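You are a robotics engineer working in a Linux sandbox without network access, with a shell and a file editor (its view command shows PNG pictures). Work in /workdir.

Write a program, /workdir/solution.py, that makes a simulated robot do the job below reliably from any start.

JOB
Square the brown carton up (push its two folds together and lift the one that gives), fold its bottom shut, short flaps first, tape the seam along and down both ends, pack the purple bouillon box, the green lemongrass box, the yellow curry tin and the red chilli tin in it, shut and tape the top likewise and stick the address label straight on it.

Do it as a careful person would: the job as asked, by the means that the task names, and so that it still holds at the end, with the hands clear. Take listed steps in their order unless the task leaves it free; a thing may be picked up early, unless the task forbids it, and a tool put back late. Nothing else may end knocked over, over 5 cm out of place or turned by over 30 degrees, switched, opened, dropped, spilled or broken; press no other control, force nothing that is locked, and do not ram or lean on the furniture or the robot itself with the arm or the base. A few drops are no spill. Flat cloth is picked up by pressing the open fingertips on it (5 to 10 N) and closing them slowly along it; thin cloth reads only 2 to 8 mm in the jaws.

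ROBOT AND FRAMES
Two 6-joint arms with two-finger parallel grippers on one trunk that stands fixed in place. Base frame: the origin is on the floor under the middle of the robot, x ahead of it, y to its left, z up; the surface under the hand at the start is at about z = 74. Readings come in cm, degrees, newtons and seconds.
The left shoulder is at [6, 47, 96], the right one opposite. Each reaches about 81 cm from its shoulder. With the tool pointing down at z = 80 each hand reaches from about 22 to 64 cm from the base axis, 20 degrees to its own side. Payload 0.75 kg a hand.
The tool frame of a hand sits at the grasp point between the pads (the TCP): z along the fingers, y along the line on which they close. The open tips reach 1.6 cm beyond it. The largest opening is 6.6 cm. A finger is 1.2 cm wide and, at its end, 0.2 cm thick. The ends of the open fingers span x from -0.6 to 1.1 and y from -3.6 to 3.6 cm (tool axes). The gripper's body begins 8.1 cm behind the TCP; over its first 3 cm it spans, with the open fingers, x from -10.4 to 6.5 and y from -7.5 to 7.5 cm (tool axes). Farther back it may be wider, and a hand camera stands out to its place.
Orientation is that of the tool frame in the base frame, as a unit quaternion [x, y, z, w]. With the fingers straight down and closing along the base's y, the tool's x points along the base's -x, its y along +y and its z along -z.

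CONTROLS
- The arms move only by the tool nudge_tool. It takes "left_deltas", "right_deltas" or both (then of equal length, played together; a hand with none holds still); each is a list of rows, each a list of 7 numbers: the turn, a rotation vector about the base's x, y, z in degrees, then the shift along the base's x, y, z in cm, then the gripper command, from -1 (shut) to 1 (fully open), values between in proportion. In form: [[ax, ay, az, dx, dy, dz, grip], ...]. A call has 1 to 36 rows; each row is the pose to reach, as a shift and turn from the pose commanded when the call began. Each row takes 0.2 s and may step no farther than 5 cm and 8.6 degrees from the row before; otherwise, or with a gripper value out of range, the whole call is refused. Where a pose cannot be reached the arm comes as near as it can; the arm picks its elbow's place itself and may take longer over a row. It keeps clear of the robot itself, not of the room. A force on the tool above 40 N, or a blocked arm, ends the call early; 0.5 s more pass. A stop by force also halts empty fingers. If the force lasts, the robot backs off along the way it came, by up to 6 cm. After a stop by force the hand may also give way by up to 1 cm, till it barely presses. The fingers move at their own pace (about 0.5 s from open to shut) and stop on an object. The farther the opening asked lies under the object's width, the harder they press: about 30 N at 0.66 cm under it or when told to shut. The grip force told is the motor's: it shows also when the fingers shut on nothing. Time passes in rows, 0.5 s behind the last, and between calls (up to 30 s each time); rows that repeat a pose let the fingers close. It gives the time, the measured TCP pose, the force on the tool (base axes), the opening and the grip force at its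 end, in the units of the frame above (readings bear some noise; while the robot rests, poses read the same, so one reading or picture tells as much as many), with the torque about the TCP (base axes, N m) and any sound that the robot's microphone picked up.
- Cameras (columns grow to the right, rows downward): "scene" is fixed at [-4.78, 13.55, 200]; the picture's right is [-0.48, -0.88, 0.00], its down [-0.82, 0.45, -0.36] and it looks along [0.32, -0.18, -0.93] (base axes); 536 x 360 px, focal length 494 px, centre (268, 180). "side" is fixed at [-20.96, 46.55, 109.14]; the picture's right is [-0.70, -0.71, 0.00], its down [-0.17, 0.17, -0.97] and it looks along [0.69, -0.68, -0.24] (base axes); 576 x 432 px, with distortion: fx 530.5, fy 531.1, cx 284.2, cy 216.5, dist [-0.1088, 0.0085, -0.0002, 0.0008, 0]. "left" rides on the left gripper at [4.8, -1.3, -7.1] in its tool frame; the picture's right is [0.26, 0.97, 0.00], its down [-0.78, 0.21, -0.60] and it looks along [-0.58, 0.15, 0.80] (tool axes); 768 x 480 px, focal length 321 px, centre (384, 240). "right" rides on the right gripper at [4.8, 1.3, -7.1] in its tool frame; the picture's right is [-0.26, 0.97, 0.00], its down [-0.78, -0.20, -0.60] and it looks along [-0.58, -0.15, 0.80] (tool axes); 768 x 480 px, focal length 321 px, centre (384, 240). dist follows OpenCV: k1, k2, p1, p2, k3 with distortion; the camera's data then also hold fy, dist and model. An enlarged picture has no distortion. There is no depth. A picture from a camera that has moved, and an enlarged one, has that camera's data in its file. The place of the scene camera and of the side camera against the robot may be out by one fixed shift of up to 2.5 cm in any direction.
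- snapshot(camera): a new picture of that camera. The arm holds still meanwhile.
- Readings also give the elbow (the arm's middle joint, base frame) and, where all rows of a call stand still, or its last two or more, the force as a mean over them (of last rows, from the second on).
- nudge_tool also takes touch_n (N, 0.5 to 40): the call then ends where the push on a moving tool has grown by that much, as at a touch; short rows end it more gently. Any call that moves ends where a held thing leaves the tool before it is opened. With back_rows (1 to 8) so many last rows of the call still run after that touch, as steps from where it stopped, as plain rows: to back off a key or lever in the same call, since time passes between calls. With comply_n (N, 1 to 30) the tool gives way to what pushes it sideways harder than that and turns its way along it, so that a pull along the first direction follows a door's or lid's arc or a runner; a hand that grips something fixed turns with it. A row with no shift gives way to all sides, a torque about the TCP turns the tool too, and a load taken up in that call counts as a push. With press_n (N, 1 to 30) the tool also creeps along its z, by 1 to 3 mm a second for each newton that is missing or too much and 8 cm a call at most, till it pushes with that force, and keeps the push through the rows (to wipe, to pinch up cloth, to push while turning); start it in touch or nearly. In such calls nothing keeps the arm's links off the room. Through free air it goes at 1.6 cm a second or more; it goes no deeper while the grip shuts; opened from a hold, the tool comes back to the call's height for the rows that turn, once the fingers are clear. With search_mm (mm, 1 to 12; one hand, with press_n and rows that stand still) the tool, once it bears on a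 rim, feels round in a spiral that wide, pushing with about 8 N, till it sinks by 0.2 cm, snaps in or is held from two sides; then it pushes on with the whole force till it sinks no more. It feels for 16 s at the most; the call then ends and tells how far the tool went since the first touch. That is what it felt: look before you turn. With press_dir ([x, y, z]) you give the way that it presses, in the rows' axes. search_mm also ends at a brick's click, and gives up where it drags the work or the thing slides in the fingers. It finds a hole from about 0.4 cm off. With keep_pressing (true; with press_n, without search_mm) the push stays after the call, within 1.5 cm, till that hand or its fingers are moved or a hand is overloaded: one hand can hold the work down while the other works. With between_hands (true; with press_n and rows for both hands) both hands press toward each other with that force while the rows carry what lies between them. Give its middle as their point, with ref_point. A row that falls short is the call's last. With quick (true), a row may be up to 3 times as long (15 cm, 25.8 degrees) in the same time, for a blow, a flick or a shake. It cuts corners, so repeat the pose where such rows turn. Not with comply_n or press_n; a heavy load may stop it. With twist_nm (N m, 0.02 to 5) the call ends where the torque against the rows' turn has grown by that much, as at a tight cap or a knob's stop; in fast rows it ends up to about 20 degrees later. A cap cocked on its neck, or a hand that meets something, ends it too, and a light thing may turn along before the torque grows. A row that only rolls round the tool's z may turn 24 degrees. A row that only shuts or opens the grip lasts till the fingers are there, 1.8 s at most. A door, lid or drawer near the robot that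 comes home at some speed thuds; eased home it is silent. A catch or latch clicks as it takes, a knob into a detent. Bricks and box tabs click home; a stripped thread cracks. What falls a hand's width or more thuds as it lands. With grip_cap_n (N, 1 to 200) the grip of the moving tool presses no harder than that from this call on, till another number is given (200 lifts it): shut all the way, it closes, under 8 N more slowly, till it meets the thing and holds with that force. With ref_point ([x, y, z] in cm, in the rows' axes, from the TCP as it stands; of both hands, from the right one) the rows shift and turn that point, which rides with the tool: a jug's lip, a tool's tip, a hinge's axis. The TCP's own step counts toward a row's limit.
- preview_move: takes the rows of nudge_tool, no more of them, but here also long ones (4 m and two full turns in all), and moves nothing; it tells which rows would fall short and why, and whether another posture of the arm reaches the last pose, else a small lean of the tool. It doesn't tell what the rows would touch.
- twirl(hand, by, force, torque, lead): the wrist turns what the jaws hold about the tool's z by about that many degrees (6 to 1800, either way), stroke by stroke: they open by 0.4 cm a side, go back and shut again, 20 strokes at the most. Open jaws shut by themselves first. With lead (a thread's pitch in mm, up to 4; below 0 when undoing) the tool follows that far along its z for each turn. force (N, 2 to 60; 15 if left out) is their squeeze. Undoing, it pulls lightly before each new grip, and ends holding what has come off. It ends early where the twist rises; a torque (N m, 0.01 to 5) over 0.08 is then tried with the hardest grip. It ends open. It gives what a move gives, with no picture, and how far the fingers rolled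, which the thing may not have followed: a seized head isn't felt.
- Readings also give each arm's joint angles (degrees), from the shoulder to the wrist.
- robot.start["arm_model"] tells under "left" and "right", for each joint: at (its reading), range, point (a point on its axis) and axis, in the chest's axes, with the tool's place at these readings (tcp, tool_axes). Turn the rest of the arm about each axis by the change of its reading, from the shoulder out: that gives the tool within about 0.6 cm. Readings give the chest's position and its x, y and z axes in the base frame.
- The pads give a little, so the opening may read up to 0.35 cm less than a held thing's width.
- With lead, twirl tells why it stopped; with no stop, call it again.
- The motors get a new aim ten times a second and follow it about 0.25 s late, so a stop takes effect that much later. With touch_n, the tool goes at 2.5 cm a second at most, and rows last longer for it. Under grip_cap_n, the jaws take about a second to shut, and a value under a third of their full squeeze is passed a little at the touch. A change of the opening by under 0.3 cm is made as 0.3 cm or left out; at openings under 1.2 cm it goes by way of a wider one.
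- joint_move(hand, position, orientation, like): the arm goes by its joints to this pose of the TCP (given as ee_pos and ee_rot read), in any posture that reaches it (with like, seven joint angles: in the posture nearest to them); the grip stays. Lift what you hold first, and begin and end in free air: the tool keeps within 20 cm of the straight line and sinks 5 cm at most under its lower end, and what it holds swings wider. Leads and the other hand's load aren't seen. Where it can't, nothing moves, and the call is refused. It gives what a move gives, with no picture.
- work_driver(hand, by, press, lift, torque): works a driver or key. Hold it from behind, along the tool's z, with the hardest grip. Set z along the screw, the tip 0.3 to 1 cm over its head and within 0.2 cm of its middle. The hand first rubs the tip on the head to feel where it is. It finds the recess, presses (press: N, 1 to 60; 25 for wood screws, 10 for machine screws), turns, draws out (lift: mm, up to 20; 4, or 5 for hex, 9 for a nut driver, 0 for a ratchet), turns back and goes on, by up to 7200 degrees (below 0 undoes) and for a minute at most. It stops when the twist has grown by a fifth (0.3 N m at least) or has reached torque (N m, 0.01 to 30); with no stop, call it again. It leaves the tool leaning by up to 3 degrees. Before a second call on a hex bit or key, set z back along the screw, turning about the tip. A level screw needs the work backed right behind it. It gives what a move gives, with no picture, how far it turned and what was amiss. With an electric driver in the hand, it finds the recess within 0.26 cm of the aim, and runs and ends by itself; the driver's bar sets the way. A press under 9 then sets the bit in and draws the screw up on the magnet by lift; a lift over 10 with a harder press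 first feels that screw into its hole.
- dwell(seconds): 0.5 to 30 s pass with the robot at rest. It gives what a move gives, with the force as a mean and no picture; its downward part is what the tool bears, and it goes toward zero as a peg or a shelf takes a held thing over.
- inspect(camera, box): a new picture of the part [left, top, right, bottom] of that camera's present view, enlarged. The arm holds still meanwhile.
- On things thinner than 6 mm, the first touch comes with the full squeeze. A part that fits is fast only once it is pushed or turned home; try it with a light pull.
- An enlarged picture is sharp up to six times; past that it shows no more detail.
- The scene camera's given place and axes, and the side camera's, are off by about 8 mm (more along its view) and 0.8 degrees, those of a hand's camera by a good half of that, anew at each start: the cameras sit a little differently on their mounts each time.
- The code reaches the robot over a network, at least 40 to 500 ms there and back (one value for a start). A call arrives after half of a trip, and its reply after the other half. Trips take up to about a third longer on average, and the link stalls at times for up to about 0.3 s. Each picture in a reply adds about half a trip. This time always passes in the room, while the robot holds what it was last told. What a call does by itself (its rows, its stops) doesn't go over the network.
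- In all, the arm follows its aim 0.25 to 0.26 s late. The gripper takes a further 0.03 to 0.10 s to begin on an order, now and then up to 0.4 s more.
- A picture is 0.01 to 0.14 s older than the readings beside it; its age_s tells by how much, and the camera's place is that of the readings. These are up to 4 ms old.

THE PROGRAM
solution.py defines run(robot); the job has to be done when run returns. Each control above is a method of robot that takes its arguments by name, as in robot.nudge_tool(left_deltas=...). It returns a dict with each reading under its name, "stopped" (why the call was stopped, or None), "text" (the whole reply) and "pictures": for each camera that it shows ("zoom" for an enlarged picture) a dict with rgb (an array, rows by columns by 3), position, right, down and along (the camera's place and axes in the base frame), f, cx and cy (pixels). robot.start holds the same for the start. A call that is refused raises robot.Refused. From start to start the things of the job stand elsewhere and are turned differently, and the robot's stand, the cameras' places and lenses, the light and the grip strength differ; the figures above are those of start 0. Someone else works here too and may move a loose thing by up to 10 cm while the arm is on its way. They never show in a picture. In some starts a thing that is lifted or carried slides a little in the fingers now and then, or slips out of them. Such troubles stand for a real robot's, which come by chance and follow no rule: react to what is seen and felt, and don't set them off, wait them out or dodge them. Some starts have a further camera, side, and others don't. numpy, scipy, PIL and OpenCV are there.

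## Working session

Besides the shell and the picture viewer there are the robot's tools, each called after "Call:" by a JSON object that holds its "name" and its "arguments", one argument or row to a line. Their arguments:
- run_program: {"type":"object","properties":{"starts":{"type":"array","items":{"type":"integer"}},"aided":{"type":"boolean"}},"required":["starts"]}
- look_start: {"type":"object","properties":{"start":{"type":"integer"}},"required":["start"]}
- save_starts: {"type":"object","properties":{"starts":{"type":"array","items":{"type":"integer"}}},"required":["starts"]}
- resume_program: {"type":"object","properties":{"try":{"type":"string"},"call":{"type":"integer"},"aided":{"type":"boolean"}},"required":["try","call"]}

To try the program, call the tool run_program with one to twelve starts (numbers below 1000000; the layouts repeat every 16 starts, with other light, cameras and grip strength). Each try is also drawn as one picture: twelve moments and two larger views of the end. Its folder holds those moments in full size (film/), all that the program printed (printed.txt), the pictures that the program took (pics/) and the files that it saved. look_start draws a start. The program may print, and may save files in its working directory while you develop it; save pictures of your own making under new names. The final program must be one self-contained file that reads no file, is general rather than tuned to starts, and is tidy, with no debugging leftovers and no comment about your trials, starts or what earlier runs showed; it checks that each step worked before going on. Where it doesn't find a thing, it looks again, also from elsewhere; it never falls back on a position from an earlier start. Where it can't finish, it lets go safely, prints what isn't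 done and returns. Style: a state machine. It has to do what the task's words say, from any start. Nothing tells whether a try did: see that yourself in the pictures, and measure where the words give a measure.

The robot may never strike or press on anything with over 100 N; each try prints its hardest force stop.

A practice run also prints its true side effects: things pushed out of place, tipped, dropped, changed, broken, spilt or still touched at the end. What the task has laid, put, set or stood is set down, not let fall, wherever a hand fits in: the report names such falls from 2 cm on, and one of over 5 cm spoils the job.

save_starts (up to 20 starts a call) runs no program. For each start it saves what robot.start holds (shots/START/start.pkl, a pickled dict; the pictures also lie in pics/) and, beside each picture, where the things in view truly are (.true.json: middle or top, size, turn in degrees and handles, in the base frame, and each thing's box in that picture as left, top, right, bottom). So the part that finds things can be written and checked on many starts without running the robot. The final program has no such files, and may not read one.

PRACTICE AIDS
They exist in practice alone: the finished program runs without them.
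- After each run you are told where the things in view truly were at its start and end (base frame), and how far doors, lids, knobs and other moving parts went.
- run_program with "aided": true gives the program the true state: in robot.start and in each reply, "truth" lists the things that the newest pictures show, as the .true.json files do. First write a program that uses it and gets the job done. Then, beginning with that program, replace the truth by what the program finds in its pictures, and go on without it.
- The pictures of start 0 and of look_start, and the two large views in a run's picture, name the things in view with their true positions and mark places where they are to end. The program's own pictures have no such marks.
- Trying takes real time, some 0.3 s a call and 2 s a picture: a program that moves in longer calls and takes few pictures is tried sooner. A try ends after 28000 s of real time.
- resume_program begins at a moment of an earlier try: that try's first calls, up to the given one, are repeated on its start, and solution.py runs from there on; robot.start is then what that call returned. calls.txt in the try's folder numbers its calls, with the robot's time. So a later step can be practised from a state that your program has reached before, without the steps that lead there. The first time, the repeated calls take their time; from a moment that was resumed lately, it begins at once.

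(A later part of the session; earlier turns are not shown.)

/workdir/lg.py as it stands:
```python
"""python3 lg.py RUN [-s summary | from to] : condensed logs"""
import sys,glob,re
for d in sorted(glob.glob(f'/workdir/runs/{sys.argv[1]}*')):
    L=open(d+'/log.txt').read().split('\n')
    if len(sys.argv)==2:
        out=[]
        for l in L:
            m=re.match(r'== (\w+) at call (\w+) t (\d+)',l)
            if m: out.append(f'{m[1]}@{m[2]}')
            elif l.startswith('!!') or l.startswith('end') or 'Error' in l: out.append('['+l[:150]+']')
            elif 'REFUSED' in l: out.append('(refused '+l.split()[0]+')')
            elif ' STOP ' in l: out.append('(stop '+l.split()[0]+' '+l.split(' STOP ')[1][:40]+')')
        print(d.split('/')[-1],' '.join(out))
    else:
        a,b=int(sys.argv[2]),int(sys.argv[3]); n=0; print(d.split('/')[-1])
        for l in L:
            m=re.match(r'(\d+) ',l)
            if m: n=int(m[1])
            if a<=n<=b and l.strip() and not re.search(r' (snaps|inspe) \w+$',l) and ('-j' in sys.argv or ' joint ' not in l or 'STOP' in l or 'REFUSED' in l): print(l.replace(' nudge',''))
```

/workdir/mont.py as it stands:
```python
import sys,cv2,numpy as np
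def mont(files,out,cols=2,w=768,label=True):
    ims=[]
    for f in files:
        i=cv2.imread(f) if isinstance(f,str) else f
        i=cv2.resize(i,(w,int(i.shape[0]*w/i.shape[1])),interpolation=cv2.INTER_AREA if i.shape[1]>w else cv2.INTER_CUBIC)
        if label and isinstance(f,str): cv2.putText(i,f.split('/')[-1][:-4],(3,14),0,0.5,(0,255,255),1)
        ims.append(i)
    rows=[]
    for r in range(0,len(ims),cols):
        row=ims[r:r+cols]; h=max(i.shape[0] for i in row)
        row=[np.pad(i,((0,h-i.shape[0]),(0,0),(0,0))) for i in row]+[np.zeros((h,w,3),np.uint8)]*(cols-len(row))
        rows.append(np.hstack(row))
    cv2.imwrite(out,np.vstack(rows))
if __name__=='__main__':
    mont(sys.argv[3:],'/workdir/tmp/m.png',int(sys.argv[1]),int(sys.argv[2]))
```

Call:
{"name": "run_program", "arguments": {
  "starts": [32,34,35,36,38,39],
  "aided": true
}}

```text
start 32: the program ran to its end; ended at 1054 s after 762 calls; force stops 1, the hardest at 40 N; side effects: none; picture: runs/093_start32/film.png
truly, at the start (base frame, cm): brown carton middle [40.6, -16.9, 74.2], turned -94.0 degrees; purple bouillon box middle [26.2, 4.3, 75.6], turned 63.0 degrees; brown carton inside top [36.1, -16.6, 81.8], turned -94.0 degrees; green lemongrass box middle [30.8, 15.3, 75.7], turned -166.0 degrees; yellow curry tin middle [44.7, 1.9, 75.9], turned -104.0 degrees; red chilli tin middle [35.7, 1.9, 75.8], turned -130.0 degrees; address label middle [54.2, 8.5, 81.5], turned -88.0 degrees; brown carton left bottom flap middle [32.4, -12.8, 74.8], turned to 0.0 degrees (shut 90.0, open 0.0); brown carton left wall middle [40.8, -13.4, 74.8], turned to 2.0 degrees (shut 90.0, open 0.0); label feeder middle [56.7, 8.6, 77.7], turned -88.0 degrees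; brown carton front bottom flap middle [31.7, -16.2, 74.2], turned to 0.0 degrees (shut 90.0, open 0.0); brown carton back bottom flap middle [30.5, -31.2, 75.1], turned to 0.0 degrees (shut 90.0, open 0.0); brown carton back wall middle [39.4, -31.9, 75.1], turned to 178.0 degrees (shut 90.0, open 0.0); blue toothpick holder middle [26.2, 28.5, 76.9], turned -90.0 degrees; brown carton left top flap middle [49.3, -14.1, 74.8], turned to 0.0 degrees (shut 90.0, open 0.0); brown carton right bottom flap middle [30.7, -34.7, 74.4], turned to -0.0 degrees (shut 90.0, open 0.0)
truly, at the end (base frame, cm): brown carton middle [44.9, -8.6, 79.2], turned -39.0 degrees; purple bouillon box middle [42.8, -11.7, 76.3], turned -41.0 degrees; brown carton inside top [40.0, -14.6, 74.8], turned -39.0 degrees; green lemongrass box middle [38.0, -17.6, 76.4], turned 140.0 degrees; yellow curry tin middle [42.4, -12.1, 79.8], turned 4.0 degrees; red chilli tin middle [37.3, -17.1, 79.9], turned 3.0 degrees; address label middle [42.8, -13.0, 84.6], turned -130.0 degrees; wooden leg middle [36.1, -68.2, 78.0], turned -90.0 degrees; wooden leg middle [36.1, -73.8, 78.0], turned -90.0 degrees; wooden leg middle [36.1, -79.4, 78.0], turned -90.0 degrees; thumb nut middle [29.1, -66.3, 74.6], turned -90.0 degrees; thumb nut middle [29.1, -71.9, 74.6], turned -90.0 degrees; wooden leg middle [36.1, -85.0, 78.0], turned -90.0 degrees; green dip pot middle [26.2, 52.2, 75.8], turned -90.0 degrees; steel drip dish middle [49.6, -68.5, 75.0], turned -90.0 degrees; broth cup lid middle [33.4, 48.0, 75.4], turned -90.0 degrees
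truly, parts that move: brown carton left bottom flap turns from 90 (shut) to 0 (open) degrees: 0 at the start, 0 to 150.3 on the way, 89.7 at the end; brown carton left wall turns from 90 (shut) to 0 (open) degrees: 2 at the start, 2 to 135 on the way, 87.4 at the end; brown carton front bottom flap turns from 90 (shut) to 0 (open) degrees: 0 at the start, -0.9 to 90.4 on the way, 90 at the end; brown carton back bottom flap turns from 90 (shut) to 0 (open) degrees: 0 at the start, -28.5 to 90.5 on the way, 90 at the end; brown carton back wall turns from 90 (shut) to 0 (open) degrees: 178 at the start, 45 to 178 on the way, 92.6 at the end; brown carton left top flap turns from 90 (shut) to 0 (open) degrees: 0 at the start, 0 to 154.8 on the way, 91.4 at the end; brown carton right bottom flap turns from 90 (shut) to 0 (open) degrees: -0 at the start, -0.1 to 157 on the way, 89.7 at the end; brown carton right wall turns from 90 (shut) to 0 (open) degrees: 2 at the start, 2 to 135 on the way, 87.4 at the end
make_room: stopped in row 4 (left hand): the force on the tool passed its limit at 40 N (the readings are from after the stop); the commanded pose is now the measured one
pack: the arm found no way
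The carton is packed, taped and labelled.

start 34: the program ran to its end; ended at 658 s after 423 calls; force stops 0; side effects: kit carton back bottom is still touched; kit carton front bottom is still touched; picture: runs/093_start34/film.png
truly, at the start (base frame, cm): brown carton middle [41.9, -12.9, 74.2], turned -96.0 degrees; purple bouillon box middle [27.1, 11.5, 75.6], turned -2.0 degrees; brown carton inside top [37.4, -12.4, 81.8], turned -96.0 degrees; green lemongrass box middle [29.8, 23.0, 75.7], turned 155.0 degrees; yellow curry tin middle [44.5, 10.6, 75.9], turned -79.0 degrees; red chilli tin middle [46.4, 19.6, 75.8], turned -160.0 degrees; address label middle [55.1, 8.5, 81.5], turned -84.0 degrees; brown carton front bottom flap middle [33.0, -11.9, 74.2], turned to 0.0 degrees (shut 90.0, open 0.0); brown carton left bottom flap middle [33.8, -8.4, 74.8], turned to 0.0 degrees (shut 90.0, open 0.0); brown carton back bottom flap middle [31.4, -26.8, 75.1], turned to 0.0 degrees (shut 90.0, open 0.0); brown carton left wall middle [42.3, -9.4, 74.8], turned to 2.0 degrees (shut 90.0, open 0.0); blue toothpick holder middle [26.2, 33.5, 76.9], turned -90.0 degrees; brown carton back wall middle [40.2, -27.8, 75.1], turned to 178.0 degrees (shut 90.0, open 0.0); brown carton right bottom flap middle [31.4, -30.3, 74.4], turned to -0.0 degrees (shut 90.0, open 0.0); black pepper shaker middle [33.4, 36.5, 76.8], turned -90.0 degrees; brown carton right wall middle [39.8, -31.3, 74.4], turned to 2.0 degrees (shut 90.0, open 0.0)
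truly, at the end (base frame, cm): brown carton middle [38.0, -21.8, 86.6], turned -32.0 degrees; purple bouillon box middle [27.1, 11.5, 75.6], turned -2.0 degrees; brown carton inside top [42.1, -15.3, 91.1], turned -32.0 degrees; green lemongrass box middle [29.8, 23.0, 75.7], turned 155.0 degrees; yellow curry tin middle [44.5, 10.6, 75.9], turned -79.0 degrees; red chilli tin middle [46.4, 19.6, 75.8], turned -160.0 degrees; address label middle [55.1, 8.5, 81.5], turned -84.0 degrees; brown carton left bottom flap middle [36.0, -11.6, 91.2], turned to 92.3 degrees (shut 90.0, open 0.0); brown carton front bottom flap middle [40.0, -18.5, 91.7], turned to 90.1 degrees (shut 90.0, open 0.0); brown carton left wall middle [32.9, -9.5, 86.6], turned to 87.4 degrees (shut 90.0, open 0.0); brown carton back bottom flap middle [44.7, -12.3, 91.7], turned to 90.5 degrees (shut 90.0, open 0.0); brown carton back wall middle [46.7, -9.1, 86.6], turned to 92.6 degrees (shut 90.0, open 0.0); brown carton right bottom flap middle [48.7, -19.2, 90.9], turned to 96.0 degrees (shut 90.0, open 0.0); brown carton left top flap middle [32.9, -9.5, 78.2], turned to -0.0 degrees (shut 90.0, open 0.0); brown carton back top flap middle [46.7, -9.2, 77.8], turned to 1.1 degrees (shut 90.0, open 0.0); brown carton right wall middle [51.8, -21.4, 86.6], turned to 87.4 degrees (shut 90.0, open 0.0)
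truly, parts that move: brown carton front bottom flap turns from 90 (shut) to 0 (open) degrees: 0 at the start, -0.1 to 90.4 on the way, 90.1 at the end; brown carton left bottom flap turns from 90 (shut) to 0 (open) degrees: 0 at the start, 0 to 155.1 on the way, 92.3 at the end; brown carton back bottom flap turns from 90 (shut) to 0 (open) degrees: 0 at the start, -28.9 to 90.5 on the way, 90.5 at the end; brown carton left wall turns from 90 (shut) to 0 (open) degrees: 2 at the start, 2 to 135 on the way, 87.4 at the end; brown carton back wall turns from 90 (shut) to 0 (open) degrees: 178 at the start, 45 to 178 on the way, 92.6 at the end; brown carton right bottom flap turns from 90 (shut) to 0 (open) degrees: -0 at the start, -0.1 to 158.3 on the way, 96 at the end; brown carton right wall turns from 90 (shut) to 0 (open) degrees: 2 at the start, 2 to 89.7 on the way, 87.4 at the end; brown carton left top flap turns from 90 (shut) to 0 (open) degrees: 0 at the start, 0 to 0 on the way, -0 at the end
check_tape: the tape does not cover the seam and both ends
check_tape: the tape does not cover the seam and both ends
fetch_gun: out of the right arm's reach
fetch_gun: out of the right arm's reach
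fetch_gun: out of the right arm's reach
fetch_gun: out of the right arm's reach
fetch_gun out of the right arm's reach

start 35: the program ran to its end; ended at 756 s after 442 calls; force stops 0; side effects: none; picture: runs/093_start35/film.png
truly, at the start (base frame, cm): brown carton middle [37.2, -6.5, 74.2], turned -88.0 degrees; purple bouillon box middle [46.4, 21.8, 75.6], turned 165.0 degrees; brown carton inside top [32.8, -6.7, 81.8], turned -88.0 degrees; green lemongrass box middle [31.7, 21.8, 75.7], turned -159.0 degrees; yellow curry tin middle [35.4, 10.9, 75.9], turned 41.0 degrees; red chilli tin middle [56.0, -1.8, 75.8], turned 156.0 degrees; address label middle [58.0, 18.8, 81.5], turned -80.0 degrees; brown carton back bottom flap middle [28.8, -21.8, 75.1], turned to 0.0 degrees (shut 90.0, open 0.0); brown carton back wall middle [37.7, -21.5, 75.1], turned to 178.0 degrees (shut 90.0, open 0.0); brown carton front bottom flap middle [28.3, -6.8, 74.2], turned to 0.0 degrees (shut 90.0, open 0.0); brown carton left bottom flap middle [28.6, -3.3, 74.8], turned to 0.0 degrees (shut 90.0, open 0.0); brown carton left wall middle [37.1, -3.0, 74.8], turned to 2.0 degrees (shut 90.0, open 0.0); brown carton back top flap middle [46.6, -21.2, 75.1], turned to 0.0 degrees (shut 90.0, open 0.0); brown carton front top flap middle [46.1, -6.3, 74.2], turned to 0.0 degrees (shut 90.0, open 0.0); brown carton left top flap middle [45.6, -2.8, 74.8], turned to 0.0 degrees (shut 90.0, open 0.0); blue toothpick holder middle [26.2, 38.5, 76.9], turned -90.0 degrees
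truly, at the end (base frame, cm): brown carton middle [45.5, -8.8, 79.2], turned -49.0 degrees; purple bouillon box middle [24.3, 14.0, 75.6], turned -75.0 degrees; brown carton inside top [39.8, -13.9, 74.8], turned -49.0 degrees; green lemongrass box middle [31.7, 21.8, 75.7], turned -159.0 degrees; yellow curry tin middle [35.4, 10.9, 75.9], turned 41.0 degrees; red chilli tin middle [44.3, 10.4, 75.8], turned -164.0 degrees; address label middle [58.0, 18.8, 81.5], turned -80.0 degrees; wooden leg middle [36.1, -69.4, 78.0], turned -90.0 degrees; wooden leg middle [36.1, -63.8, 78.0], turned -90.0 degrees; wooden leg middle [36.1, -75.0, 78.0], turned -90.0 degrees; wooden leg middle [36.1, -58.2, 78.0], turned -90.0 degrees; thumb nut middle [29.1, -67.5, 74.6], turned -90.0 degrees; thumb nut middle [29.1, -61.9, 74.6], turned -90.0 degrees; snuffer lid middle [27.1, -75.4, 75.1], turned -90.0 degrees; broth cup lid middle [33.4, 58.0, 75.4], turned -90.0 degrees; thumb nut middle [29.1, -56.3, 74.6], turned -90.0 degrees
truly, parts that move: brown carton back bottom flap turns from 90 (shut) to 0 (open) degrees: 0 at the start, -27.6 to 90.4 on the way, 90.3 at the end; brown carton back wall turns from 90 (shut) to 0 (open) degrees: 178 at the start, 45 to 178 on the way, 92.6 at the end; brown carton front bottom flap turns from 90 (shut) to 0 (open) degrees: 0 at the start, -1.8 to 90.4 on the way, 90.2 at the end; brown carton left bottom flap turns from 90 (shut) to 0 (open) degrees: 0 at the start, 0 to 155.5 on the way, 90.3 at the end; brown carton left wall turns from 90 (shut) to 0 (open) degrees: 2 at the start, 2 to 135 on the way, 87.4 at the end; brown carton back top flap turns from 90 (shut) to 0 (open) degrees: 0 at the start, -53.5 to 5.7 on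 the way, -25.1 at the end; brown carton front top flap turns from 90 (shut) to 0 (open) degrees: 0 at the start, -53.7 to 10.3 on the way, -24.6 at the end; brown carton left top flap turns from 90 (shut) to 0 (open) degrees: 0 at the start, 0 to 0 on the way, -0 at the end
pack: the purple bouillon box is not where it was
pack: no way to get at the purple bouillon box
pack: no way to get at the purple bouillon box
pack: no way to get at the purple bouillon box
pack: no way to get at the purple bouillon box
Not done: pack the goods, fold its top, tape its top, stick the label on.

start 36: the program ran to its end; ended at 1944 s after 933 calls; force stops 0; side effects: none; picture: runs/093_start36/film.png
truly, at the start (base frame, cm): brown carton middle [38.2, -7.2, 74.2], turned -80.0 degrees; purple bouillon box middle [37.1, 15.9, 75.6], turned -93.0 degrees; brown carton inside top [33.8, -8.0, 81.8], turned -80.0 degrees; green lemongrass box middle [35.2, 26.6, 75.7], turned -9.0 degrees; yellow curry tin middle [47.3, 11.6, 75.9], turned 154.0 degrees; red chilli tin middle [47.1, 21.9, 75.8], turned 43.0 degrees; address label middle [57.5, 16.6, 81.5], turned -80.0 degrees; blue toothpick holder middle [31.2, 38.5, 76.9], turned -90.0 degrees; black pepper shaker middle [38.4, 41.5, 76.8], turned -90.0 degrees; label feeder middle [60.1, 17.0, 77.7], turned -80.0 degrees; brown carton left bottom flap middle [29.2, -5.3, 74.8], turned to 0.0 degrees (shut 90.0, open 0.0); brown carton front bottom flap middle [29.4, -8.8, 74.2], turned to 0.0 degrees (shut 90.0, open 0.0); brown carton left wall middle [37.5, -3.8, 74.8], turned to 2.0 degrees (shut 90.0, open 0.0); small sherry glass middle [31.2, 45.5, 76.8], turned -90.0 degrees; brown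 carton left top flap middle [45.9, -2.3, 74.8], turned to 0.0 degrees (shut 90.0, open 0.0); white salt shaker middle [38.4, 49.0, 76.8], turned -90.0 degrees
truly, at the end (base frame, cm): brown carton middle [48.4, -8.9, 79.2], turned -42.0 degrees; purple bouillon box middle [45.4, -13.2, 76.3], turned -41.0 degrees; brown carton inside top [43.2, -14.5, 74.8], turned -42.0 degrees; green lemongrass box middle [41.0, -18.4, 76.4], turned -41.0 degrees; yellow curry tin middle [46.5, -11.8, 79.8], turned -131.0 degrees; red chilli tin middle [41.8, -17.1, 79.9], turned 129.0 degrees; address label middle [57.5, 16.6, 81.5], turned -80.0 degrees; wooden leg middle [41.1, -69.4, 78.0], turned -90.0 degrees; wooden leg middle [41.1, -63.8, 78.0], turned -90.0 degrees; wooden leg middle [41.1, -75.0, 78.0], turned -90.0 degrees; green dip pot middle [31.2, 62.2, 75.8], turned -90.0 degrees; wooden leg middle [41.1, -58.2, 78.0], turned -90.0 degrees; thumb nut middle [34.1, -67.5, 74.6], turned -90.0 degrees; snuffer lid middle [32.1, -75.4, 75.1], turned -90.0 degrees; thumb nut middle [34.1, -61.9, 74.6], turned -90.0 degrees; broth cup lid middle [38.4, 58.0, 75.4], turned -90.0 degrees
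truly, parts that move: brown carton left bottom flap turns from 90 (shut) to 0 (open) degrees: 0 at the start, 0 to 156.1 on the way, 89.7 at the end; brown carton front bottom flap turns from 90 (shut) to 0 (open) degrees: 0 at the start, -1.7 to 90.4 on the way, 90 at the end; brown carton left wall turns from 90 (shut) to 0 (open) degrees: 2 at the start, 2 to 135 on the way, 87.5 at the end; brown carton left top flap turns from 90 (shut) to 0 (open) degrees: 0 at the start, 0 to 150.9 on the way, 91.6 at the end; brown carton back bottom flap turns from 90 (shut) to 0 (open) degrees: 0 at the start, -26.3 to 90.5 on the way, 90 at the end; brown carton front top flap turns from 90 (shut) to 0 (open) degrees: 0 at the start, -53.2 to 90.4 on the way, 90.4 at the end; brown carton back wall turns from 90 (shut) to 0 (open) degrees: 178 at the start, 45 to 178 on the way, 92.5 at the end; brown carton back top flap turns from 90 (shut) to 0 (open) degrees: 0 at the start, -53.5 to 90.4 on the way, 90.2 at the end
check_tape: the tape does not cover the seam and both ends
check_tape: the tape does not cover the seam and both ends
check_tape: the tape does not cover the seam and both ends
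check_tape: the tape does not cover the seam and both ends
check_tape: the tape does not cover the seam and both ends
Not done: tape its top, stick the label on.

start 38: the program ran to its end; ended at 1240 s after 808 calls; force stops 0; side effects: none; picture: runs/093_start38/film.png
truly, at the start (base frame, cm): brown carton middle [37.5, -5.0, 74.2], turned -102.0 degrees; purple bouillon box middle [31.8, 18.1, 75.6], turned 37.0 degrees; brown carton inside top [33.2, -4.1, 81.8], turned -102.0 degrees; green lemongrass box middle [44.8, 26.2, 75.7], turned -152.0 degrees; yellow curry tin middle [45.3, 13.7, 75.9], turned 52.0 degrees; red chilli tin middle [55.3, 8.2, 75.8], turned 130.0 degrees; address label middle [60.6, 20.3, 81.5], turned -89.0 degrees; brown carton front bottom flap middle [28.8, -3.2, 74.2], turned to 0.0 degrees (shut 90.0, open 0.0); brown carton left bottom flap middle [29.9, 0.1, 74.8], turned to 0.0 degrees (shut 90.0, open 0.0); brown carton back bottom flap middle [25.7, -17.9, 75.1], turned to 0.0 degrees (shut 90.0, open 0.0); blue toothpick holder middle [26.2, 38.5, 76.9], turned -90.0 degrees; brown carton left wall middle [38.2, -1.6, 74.8], turned to 2.0 degrees (shut 90.0, open 0.0); brown carton back wall middle [34.4, -19.7, 75.1], turned to 178.0 degrees (shut 90.0, open 0.0); black pepper shaker middle [33.4, 41.5, 76.8], turned -90.0 degrees; brown carton right bottom flap middle [25.4, -21.4, 74.4], turned to -0.0 degrees (shut 90.0, open 0.0); brown carton right wall middle [33.7, -23.2, 74.4], turned to 2.0 degrees (shut 90.0, open 0.0)
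truly, at the end (base frame, cm): brown carton middle [43.3, 0.6, 79.2], turned -74.0 degrees; purple bouillon box middle [40.2, -0.4, 76.3], turned -68.0 degrees; brown carton inside top [36.0, -1.5, 74.8], turned -74.0 degrees; green lemongrass box middle [32.5, -3.0, 76.4], turned -74.0 degrees; yellow curry tin middle [39.3, -0.5, 79.8], turned -79.0 degrees; red chilli tin middle [31.7, -3.1, 79.9], turned 41.0 degrees; address label middle [60.6, 20.3, 81.5], turned -89.0 degrees; wooden leg middle [36.1, -69.4, 78.0], turned -90.0 degrees; wooden leg middle [36.1, -63.8, 78.0], turned -90.0 degrees; wooden leg middle [36.1, -58.2, 78.0], turned -90.0 degrees; green dip pot middle [26.2, 62.2, 75.8], turned -90.0 degrees; thumb nut middle [29.1, -67.5, 74.6], turned -90.0 degrees; thumb nut middle [29.1, -61.9, 74.6], turned -90.0 degrees; broth cup lid middle [33.4, 58.0, 75.4], turned -90.0 degrees; thumb nut middle [29.1, -56.3, 74.6], turned -90.0 degrees; yellow dip pot middle [26.2, 53.5, 75.8], turned -90.0 degrees
truly, parts that move: brown carton front bottom flap turns from 90 (shut) to 0 (open) degrees: 0 at the start, -0.1 to 90.3 on the way, 90 at the end; brown carton left bottom flap turns from 90 (shut) to 0 (open) degrees: 0 at the start, 0 to 155.3 on the way, 89.7 at the end; brown carton back bottom flap turns from 90 (shut) to 0 (open) degrees: 0 at the start, -27.5 to 90.4 on the way, 90 at the end; brown carton left wall turns from 90 (shut) to 0 (open) degrees: 2 at the start, 2 to 135 on the way, 87.6 at the end; brown carton back wall turns from 90 (shut) to 0 (open) degrees: 178 at the start, 45 to 178 on the way, 92.4 at the end; brown carton right bottom flap turns from 90 (shut) to 0 (open) degrees: -0 at the start, -0.1 to 155.9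 on the way, 89.7 at the end; brown carton right wall turns from 90 (shut) to 0 (open) degrees: 2 at the start, 2 to 89.5 on the way, 87.6 at the end; brown carton left top flap turns from 90 (shut) to 0 (open) degrees: 0 at the start, -1.5 to 154.8 on the way, 92.3 at the end
open_top: the carton does not look as it should
tape: the blade did not cut the tape
tape: out of the left arm's reach
tape: out of the left arm's reach
tape: out of the left arm's reach
tape: out of the left arm's reach
Not done: tape its top, stick the label on.

start 39: the program ran to its end; ended at 1482 s after 959 calls; force stops 0; side effects: none; picture: runs/093_start39/film.png
truly, at the start (base frame, cm): brown carton middle [49.2, -17.8, 74.2], turned -107.0 degrees; purple bouillon box middle [26.9, -7.8, 75.6], turned 107.0 degrees; brown carton inside top [45.0, -16.4, 81.8], turned -107.0 degrees; green lemongrass box middle [26.4, 12.0, 75.7], turned -57.0 degrees; yellow curry tin middle [42.3, 2.2, 75.9], turned -106.0 degrees; red chilli tin middle [44.3, 13.0, 75.8], turned 22.0 degrees; address label middle [55.7, 8.0, 81.5], turned -66.0 degrees; brown carton back bottom flap middle [36.3, -29.4, 75.1], turned to 0.0 degrees (shut 90.0, open 0.0); brown carton front bottom flap middle [40.8, -15.1, 74.2], turned to 0.0 degrees (shut 90.0, open 0.0); brown carton left bottom flap middle [42.2, -11.9, 74.8], turned to 0.0 degrees (shut 90.0, open 0.0); brown carton right bottom flap middle [35.6, -32.9, 74.4], turned to -0.0 degrees (shut 90.0, open 0.0); brown carton back wall middle [44.8, -32.1, 75.1], turned to 178.0 degrees (shut 90.0, open 0.0); brown carton left wall middle [50.3, -14.4, 74.8], turned to 2.0 degrees (shut 90.0, open 0.0); brown carton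 back top flap middle [53.3, -34.7, 75.1], turned to 0.0 degrees (shut 90.0, open 0.0); brown carton front top flap middle [57.7, -20.4, 74.2], turned to 0.0 degrees (shut 90.0, open 0.0); brown carton left top flap middle [58.4, -16.9, 74.8], turned to 0.0 degrees (shut 90.0, open 0.0)
truly, at the end (base frame, cm): brown carton middle [48.1, -10.0, 79.2], turned -46.0 degrees; purple bouillon box middle [45.0, -12.1, 76.3], turned 142.0 degrees; brown carton inside top [42.6, -15.3, 74.8], turned -46.0 degrees; green lemongrass box middle [39.9, -17.6, 76.4], turned 134.0 degrees; yellow curry tin middle [45.4, -12.3, 79.8], turned -149.0 degrees; red chilli tin middle [40.1, -17.4, 79.9], turned -67.0 degrees; address label middle [45.1, -13.6, 84.5], turned -137.0 degrees; wooden leg middle [36.1, -68.2, 78.0], turned -90.0 degrees; wooden leg middle [36.1, -73.8, 78.0], turned -90.0 degrees; wooden leg middle [36.1, -79.4, 78.0], turned -90.0 degrees; thumb nut middle [29.1, -71.9, 74.6], turned -90.0 degrees; thumb nut middle [29.1, -66.3, 74.6], turned -90.0 degrees; wooden leg middle [36.1, -85.0, 78.0], turned -90.0 degrees; thumb nut middle [29.1, -77.5, 74.6], turned -90.0 degrees; green dip pot middle [26.2, 52.2, 75.8], turned -90.0 degrees; snuffer lid middle [27.1, -85.4, 75.1], turned -90.0 degrees
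truly, parts that move: brown carton back bottom flap turns from 90 (shut) to 0 (open) degrees: 0 at the start, -16.2 to 90.5 on the way, 90 at the end; brown carton front bottom flap turns from 90 (shut) to 0 (open) degrees: 0 at the start, -1.7 to 90.3 on the way, 90 at the end; brown carton left bottom flap turns from 90 (shut) to 0 (open) degrees: 0 at the start, 0 to 151.3 on the way, 89.7 at the end; brown carton right bottom flap turns from 90 (shut) to 0 (open) degrees: -0 at the start, -1.5 to 157.9 on the way, 89.7 at the end; brown carton back wall turns from 90 (shut) to 0 (open) degrees: 178 at the start, 45 to 178 on the way, 92.5 at the end; brown carton left wall turns from 90 (shut) to 0 (open) degrees: 2 at the start, 2 to 135 on the way, 87.5 at the end; brown carton back top flap turns from 90 (shut) to 0 (open) degrees: 0 at the start, -53.6 to 90.4 on the way, 90.3 at the end; brown carton front top flap turns from 90 (shut) to 0 (open) degrees: 0 at the start, -54 to 90.4 on the way, 90.3 at the end
make_room: stopped in row 4 (left hand): the held thing left the tool; the commanded pose is now the measured one
while letting go: lost the yellow curry tin
short_flaps: stopped in row 8 (left hand): the held thing left the tool; the commanded pose is now the measured one
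short_flaps: stopped in row 6 (left hand): the held thing left the tool; the commanded pose is now the measured one
fetch_gun: stopped in row 4 (right hand): the held thing left the tool; the commanded pose is now the measured one
while letting go: the gun has slipped from the hand
tape: the blade did not cut the tape
The carton is packed, taped and labelled.
```

```bash
cd /workdir
for s in 32 34 35 36 38 39; do echo "--- $s"; grep -E "^== tape|coverage|short flaps|felt|^!!" runs/093_start$s/log.txt | sed 's/== tape at call \([0-9]*\).*/\nT@\1/; s/ *coverage /c/; s/ *felt \(-*[0-9]*\.[0-9]\)[0-9]* push.*/f\1/; s/ *short flaps/\nsf/; s/^!! \(.\{30\}\).*/!\1/' | sed 's/\(c0\.[0-9][0-9]\)[0-9]*/\1/' | tr '\n' ' ' | sed 's/T@/\nT@/g' | tr -s ' '; echo; done
```

```text
--- 32
!make_room: stopped in row 4 (l sf [-2.4 95. -6.5 92. ] 
T@279 f10.2 f10.6 c1.0 c1.0 c1.0 !! pack: the arm found no way sf [-23.9 101. -24.4 89. ] 
T@678 f7.7 f5.7 f5.9 f7.0 c1.0 c1.0 c1.0 !The carton is packed, taped an 
--- 34
 sf [ -2.6 101. -5.3 101. ] 
T@215 f6.6 f7.8 f4.1 f4.7 f5.2 c0.59 c1.0 c0.0 !check_tape: the tape does not 
T@286 f6.8 f7.1 f7.6 f4.6 f5.9 f5.0 c0.59 c1.0 c0.0 !check_tape: the tape does not !fetch_gun: out of the right ar !fetch_gun: out of the right ar !fetch_gun: out of the right ar !fetch_gun: out of the right ar !fetch_gun out of the right arm 
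--- 35
 sf [ -2.1 104. -6.9 101. ] 
T@257 f9.4 f9.9 c1.0 c1.0 c1.0 !pack: the purple bouillon box !pack: no way to get at the pur !pack: no way to get at the pur !pack: no way to get at the pur !pack: no way to get at the pur !Not done: pack the goods, fold 
--- 36
 sf [ -2.6 104. -5.6 104. ] 
T@223 f6.3 f6.3 f6.8 f4.1 f3.6 f4.5 c1.0 c1.0 c1.0 sf [-27.3 83. -25. 92. ] 
T@594 f5.8 f6.7 f7.2 f4.5 f4.1 f4.3 c1.0 c0.0 c1.0 !check_tape: the tape does not 
T@666 f7.0 f7.6 f7.7 f5.0 f4.9 f5.0 c1.0 c0.0 c1.0 !check_tape: the tape does not 
T@738 f6.4 f7.2 f9.1 f4.6 f5.0 f4.6 c1.0 c0.0 c1.0 !check_tape: the tape does not 
T@810 f7.2 f6.8 f8.3 f5.2 f5.3 f5.4 c1.0 c0.0 c1.0 !check_tape: the tape does not 
T@882 f7.5 f9.3 f5.9 f6.2 f5.8 c1.0 c0.0 c1.0 !check_tape: the tape does not !Not done: tape its top, stick 
--- 38
 sf [ -4.5 104. -3.8 95. ] 
T@210 f8.0 f5.8 f7.4 f8.3 c1.0 c1.0 c1.0 !open_top: the carton does not sf [-29.2 92. -20.8 89. ] 
T@605 f8.7 f5.3 f8.3 !tape: the blade did not cut th 
T@663 f7.8 !tape: out of the left arm's re 
T@704 f8.8 !tape: out of the left arm's re 
T@745 f8.3 !tape: out of the left arm's re 
T@786 f8.9 !tape: out of the left arm's re !Not done: tape its top, stick 
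--- 39
!make_room: stopped in row 4 (l !while letting go: lost the yel !short_flaps: stopped in row 8 !short_flaps: stopped in row 6 sf [-2.9 98. -2.7 92. ] !fetch_gun: stopped in row 4 (r !while letting go: the gun has 
T@418 f9.2 f6.6 f7.4 f7.8 !tape: the blade did not cut th 
T@478 f10.1 f9.1 c1.0 c1.0 c1.0 sf [-24.3 86. -25.4 92. ] 
T@880 f9.2 f6.6 f6.7 f7.5 c1.0 c1.0 c1.0 !The carton is packed, taped an 
```

```bash
cd /workdir && python3 lg.py 093_start34 200 236 | grep -vE "fetch_gun|red share" | cut -c1-190; python3 lg.py 093_start36 590 616 | grep -vE "fetch_gun|red share" | cut -c1-190; python3 mont.py 3 500 $(ls runs/093_start34/f*cov.jpg | head -3) $(ls runs/093_start36/f*cov.jpg | sed -n 4,6p)
```

```text
093_start34
    fit 201_052 card share 0.85 n 344 x[40.4 -16.2 -39.7 87.3 92. 86.5 93.1 90.1 1.2 0.9 3.1 0.2] sd 0.04
      truth front[35.3 -21.5 86.6] yaw -39.0 tilt 90 mid[40.4 -15.8 86.6] b90 f90 l92 r96 sq87
    fit 214_055 tape share 0.42 n 87 x[0.7 -0.3 -0.1 2.5 15.6 3.6] sd 0.16 roll [57.2 -34.8 103.6] roller [50.1 -32.2 94.3] | gun [57.8, -32.4, 107.1] -148.0 t73
    fit 217_056 tape share 0.42 n 86 x[-0.1 -0.3 0.2 -1.3 -0. 0.1] sd 0.14 roll [59.5 -32.1 102.9] roller [53.7 -27.8 93.2] | gun [59.0, -30.5, 106.8] 165.0 t88
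== tape at call 215 t 322 cpu 13
218 324s tape:1682 L3 tip[36.8 -13.5 92.4] lag[-0.5 1.1 -4.8] a5 F[-1 5 24] w4.49
219 326s roll:1660<tape:1683 R10 tip[62.2 -32.3 104 ] lag[0.1 0.3 1.1] a1 F[-11 1 -5] w2.17 M[-11 -26 -10]
220 328s roll:1660<tape:1684 R3 tip[61.2 -31.1 102.4] lag[0 0.1 1.7] a2 F[14 -1 -6] w2.17 M[-10 -5 17]
221 330s roll:1660<tape:1684 R7 tip[59.5 -29.8 103.4] lag[-0.9 2.5 1.3] a6 F[17 -4 -5] w2.35 M[-0 -117 21] | heard: rip
    felt 6.698966565828726 push 8.5 lag [-2.3  1.4  1.3]
222 331s roll:1660<tape:1684 R2 tip[59.4 -29.6 103 ] lag[-1 2.7 1.4] a6 F[13 -5 -5] w2.41 M[-7 -132 -5]
    felt 7.800466784302029 push 9.5 lag [-2.5  1.4  1.4]
223 333s roll:1660<tape:1685 R6 tip[59.4 -29.2 105.6] lag[-1 2.3 1.5] a6 F[7 -4 -10] w2.42 M[16 -117 -8]
224 340s roll:1660<tape:1686 R30 tip[49.9 -21.5 114.3] lag[0 -0.1 1 ] a1 F[10 4 -1] w2.17 M[-4 22 11]
225 345s roll:1660<tape:1687 R22 tip[43 -16.2 113.2] lag[-0 0.4 -1 ] a1 F[6 2 8] w2.17 M[-3 -3 9] | heard: snap
226 348s tape:1690 L13 tip[37.2 -5.2 98.4] lag[-0.1 0.1 0.1] a0 F[4 -11 -0] w6.59
229 355s tape:1693 L12 tip[41.3 -8.1 89 ] lag[0.2 0.8 -2.8] a3 F[-2 4 18] w6.60 | heard: rip
230 361s roll:1660<tape:1694 R27 tip[33.4 -8.4 114.6] lag[0.1 0.3 0.4] a1 F[-0 -1 -9] w2.17 M[23 13 7] | heard: rip, rip, rip
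231 364s roll:1660<tape:1695 R14 tip[19.4 3.5 104.5] lag[0 0.2 0.7] a2 F[1 1 -1] w2.17 M[-10 42 2]
232 367s roll:1660<tape:1696 R11 tip[19.4 3.6 103.6] lag[0.1 0.1 0.7] a2 F[2 -8 -5] w2.20 M[7 36 19] | heard: rip
233 369s roll:1660<tape:1697 R3 tip[19.3 3.5 101.9] lag[0.1 0.2 0.9] a2 F[1 -3 -2] w2.20 M[-2 43 13]
234 371s roll:1660<tape:1697 R7 tip[21 2.7 102.3] lag[2.6 -0.8 0.8] a5 F[-7 13 -5] w2.30 M[-5 97 -14] | heard: rip
    felt 4.158163489681044 push 8.5 lag [2.5 1.  0.8]
235 372s roll:1660<tape:1697 R2 tip[21.1 2.8 102.4] lag[2.9 -1 0.6] a5 F[-8 13 -4] w2.32 M[-3 105 -17]
    felt 4.772164506749348 push 9.5 lag [2.9 1.  0.6]
236 373s roll:1660<tape:1697 R2 tip[21.3 2.7 102.1] lag[3 -1.1 0.7] a6 F[-6 8 -2] w2.33 M[-10 110 8]
    felt 5.254729989591518 push 10.5 lag [3.  1.1 0.7]
093_start36
    fit 593_124 tape share 0.47 n 106 x[0.8 -0.6 0.2 2.5 12.8 2.4] sd 0.13 roll [57. -35.3 96.1] roller [50.6 -31.7 86.5] | gun [57.6, -33.5, 99.7] -159.0 t77
    fit 596_125 tape share 0.47 n 107 x[-0. -0.1 0.1 -1. 0.3 -0.1] sd 0.13 roll [58.5 -32.9 96.2] roller [53.4 -28.1 86.5] | gun [58.4, -31.7, 100.1] 146.0 t89
== tape at call 594 t 1142 cpu 42
597 1145s tape:1682 L3 tip[38.1 -12.5 84.8] lag[-0.7 1.3 -4.5] a5 F[-3 5 24] w4.46
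598 1148s roll:1660<tape:1683 R10 tip[61.6 -33.1 96.5] lag[0.2 0.1 0.8] a2 F[-9 1 -3] w2.16 M[-9 -26 -9]
599 1150s roll:1660<tape:1684 R3 tip[60.5 -31.9 95.6] lag[0.2 -0 1 ] a1 F[12 -1 -7] w2.16 M[-3 -9 22]
600 1152s roll:1660<tape:1684 R7 tip[59.5 -30.8 96.3] lag[-0.8 2.8 0.6] a5 F[16 -6 -5] w2.35 M[0 -108 10] | heard: rip
    felt 5.836714080133687 push 8.5 lag [-2.6  1.3  0.6]
601 1153s roll:1660<tape:1684 R2 tip[59.5 -30.5 95.8] lag[-1 3 0.6] a6 F[6 -5 0] w2.39 M[-6 -120 6] | heard: snap, rip
    felt 6.745408920023708 push 9.5 lag [-2.8  1.3  0.6]
602 1155s roll:1660<tape:1684 R2 tip[59.5 -30.4 95.9] lag[-1.2 3.2 0.7] a6 F[11 -6 -3] w2.42 M[3 -129 5]
    felt 7.231530050248815 push 10.5 lag [-3.1  1.4  0.7]
603 1157s roll:1660<tape:1685 R6 tip[59.2 -29.7 98.6] lag[-1.1 3 0.7] a8 F[6 -5 -11] w2.48 M[16 -143 -23] | heard: snap, rip
604 1164s roll:1660<tape:1686 R30 tip[50.3 -21.2 107 ] lag[0.3 0 0.4] a1 F[10 4 -4] w2.16 M[-7 27 9] | heard: rip
605 1170s roll:1660<tape:1687 R22 tip[44.5 -15.1 105.9] lag[-0.2 0.4 -1.7] a2 F[6 2 7] w2.16 M[-14 5 4] | heard: rip, rip, rip
606 1173s tape:1690 L13 tip[39.1 -4 91.3] lag[-0.2 -0 -0.1] a0 F[5 -11 -2] w6.55
609 1181s tape:1693 L12 tip[43.9 -6.6 81.5] lag[-0.1 0.6 -2.6] a3 F[-13 14 20] w6.60
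610 1187s roll:1660<tape:1694 R27 tip[35.9 -6.1 106.5] lag[-0 0.2 0.5] a1 F[0 1 -10] w2.16 M[12 10 13] | heard: rip, rip, rip
611 1191s roll:1660<tape:1695 R14 tip[23 7 96] lag[0.1 0.4 1.1] a2 F[0 -6 -2] w2.16 M[-7 51 7]
612 1194s roll:1660<tape:1696 R11 tip[23 7.2 96.7] lag[0.2 0.2 0.6] a2 F[-0 -10 -2] w2.25 M[8 28 16]
613 1196s roll:1660<tape:1697 R3 tip[23 7.1 95.2] lag[0.1 0.3 0.7] a2 F[-1 2 -1] w2.25 M[-2 35 -17]
614 1198s roll:1660<tape:1697 R7 tip[24.5 5.9 95.1] lag[2.5 -0.8 0.5] a5 F[-5 14 -7] w2.32 M[-1 95 -25]
    felt 4.541104965456842 push 8.5 lag [2.3 1.3 0.5]
615 1200s roll:1660<tape:1697 R2 tip[24.5 5.9 95.1] lag[2.8 -1 0.3] a5 F[-6 6 1] w2.35 M[-3 90 -17]
    felt 4.113411934688023 push 9.5 lag [2.6 1.4 0.3]
616 1201s roll:1660<tape:1697 R2 tip[24.6 5.9 95 ] lag[3.2 -1.1 0.2] a5 F[-6 8 2] w2.37 M[-4 92 -29]
    felt 4.332199596369134 push 10.5 lag [3.  1.5 0.2]
```

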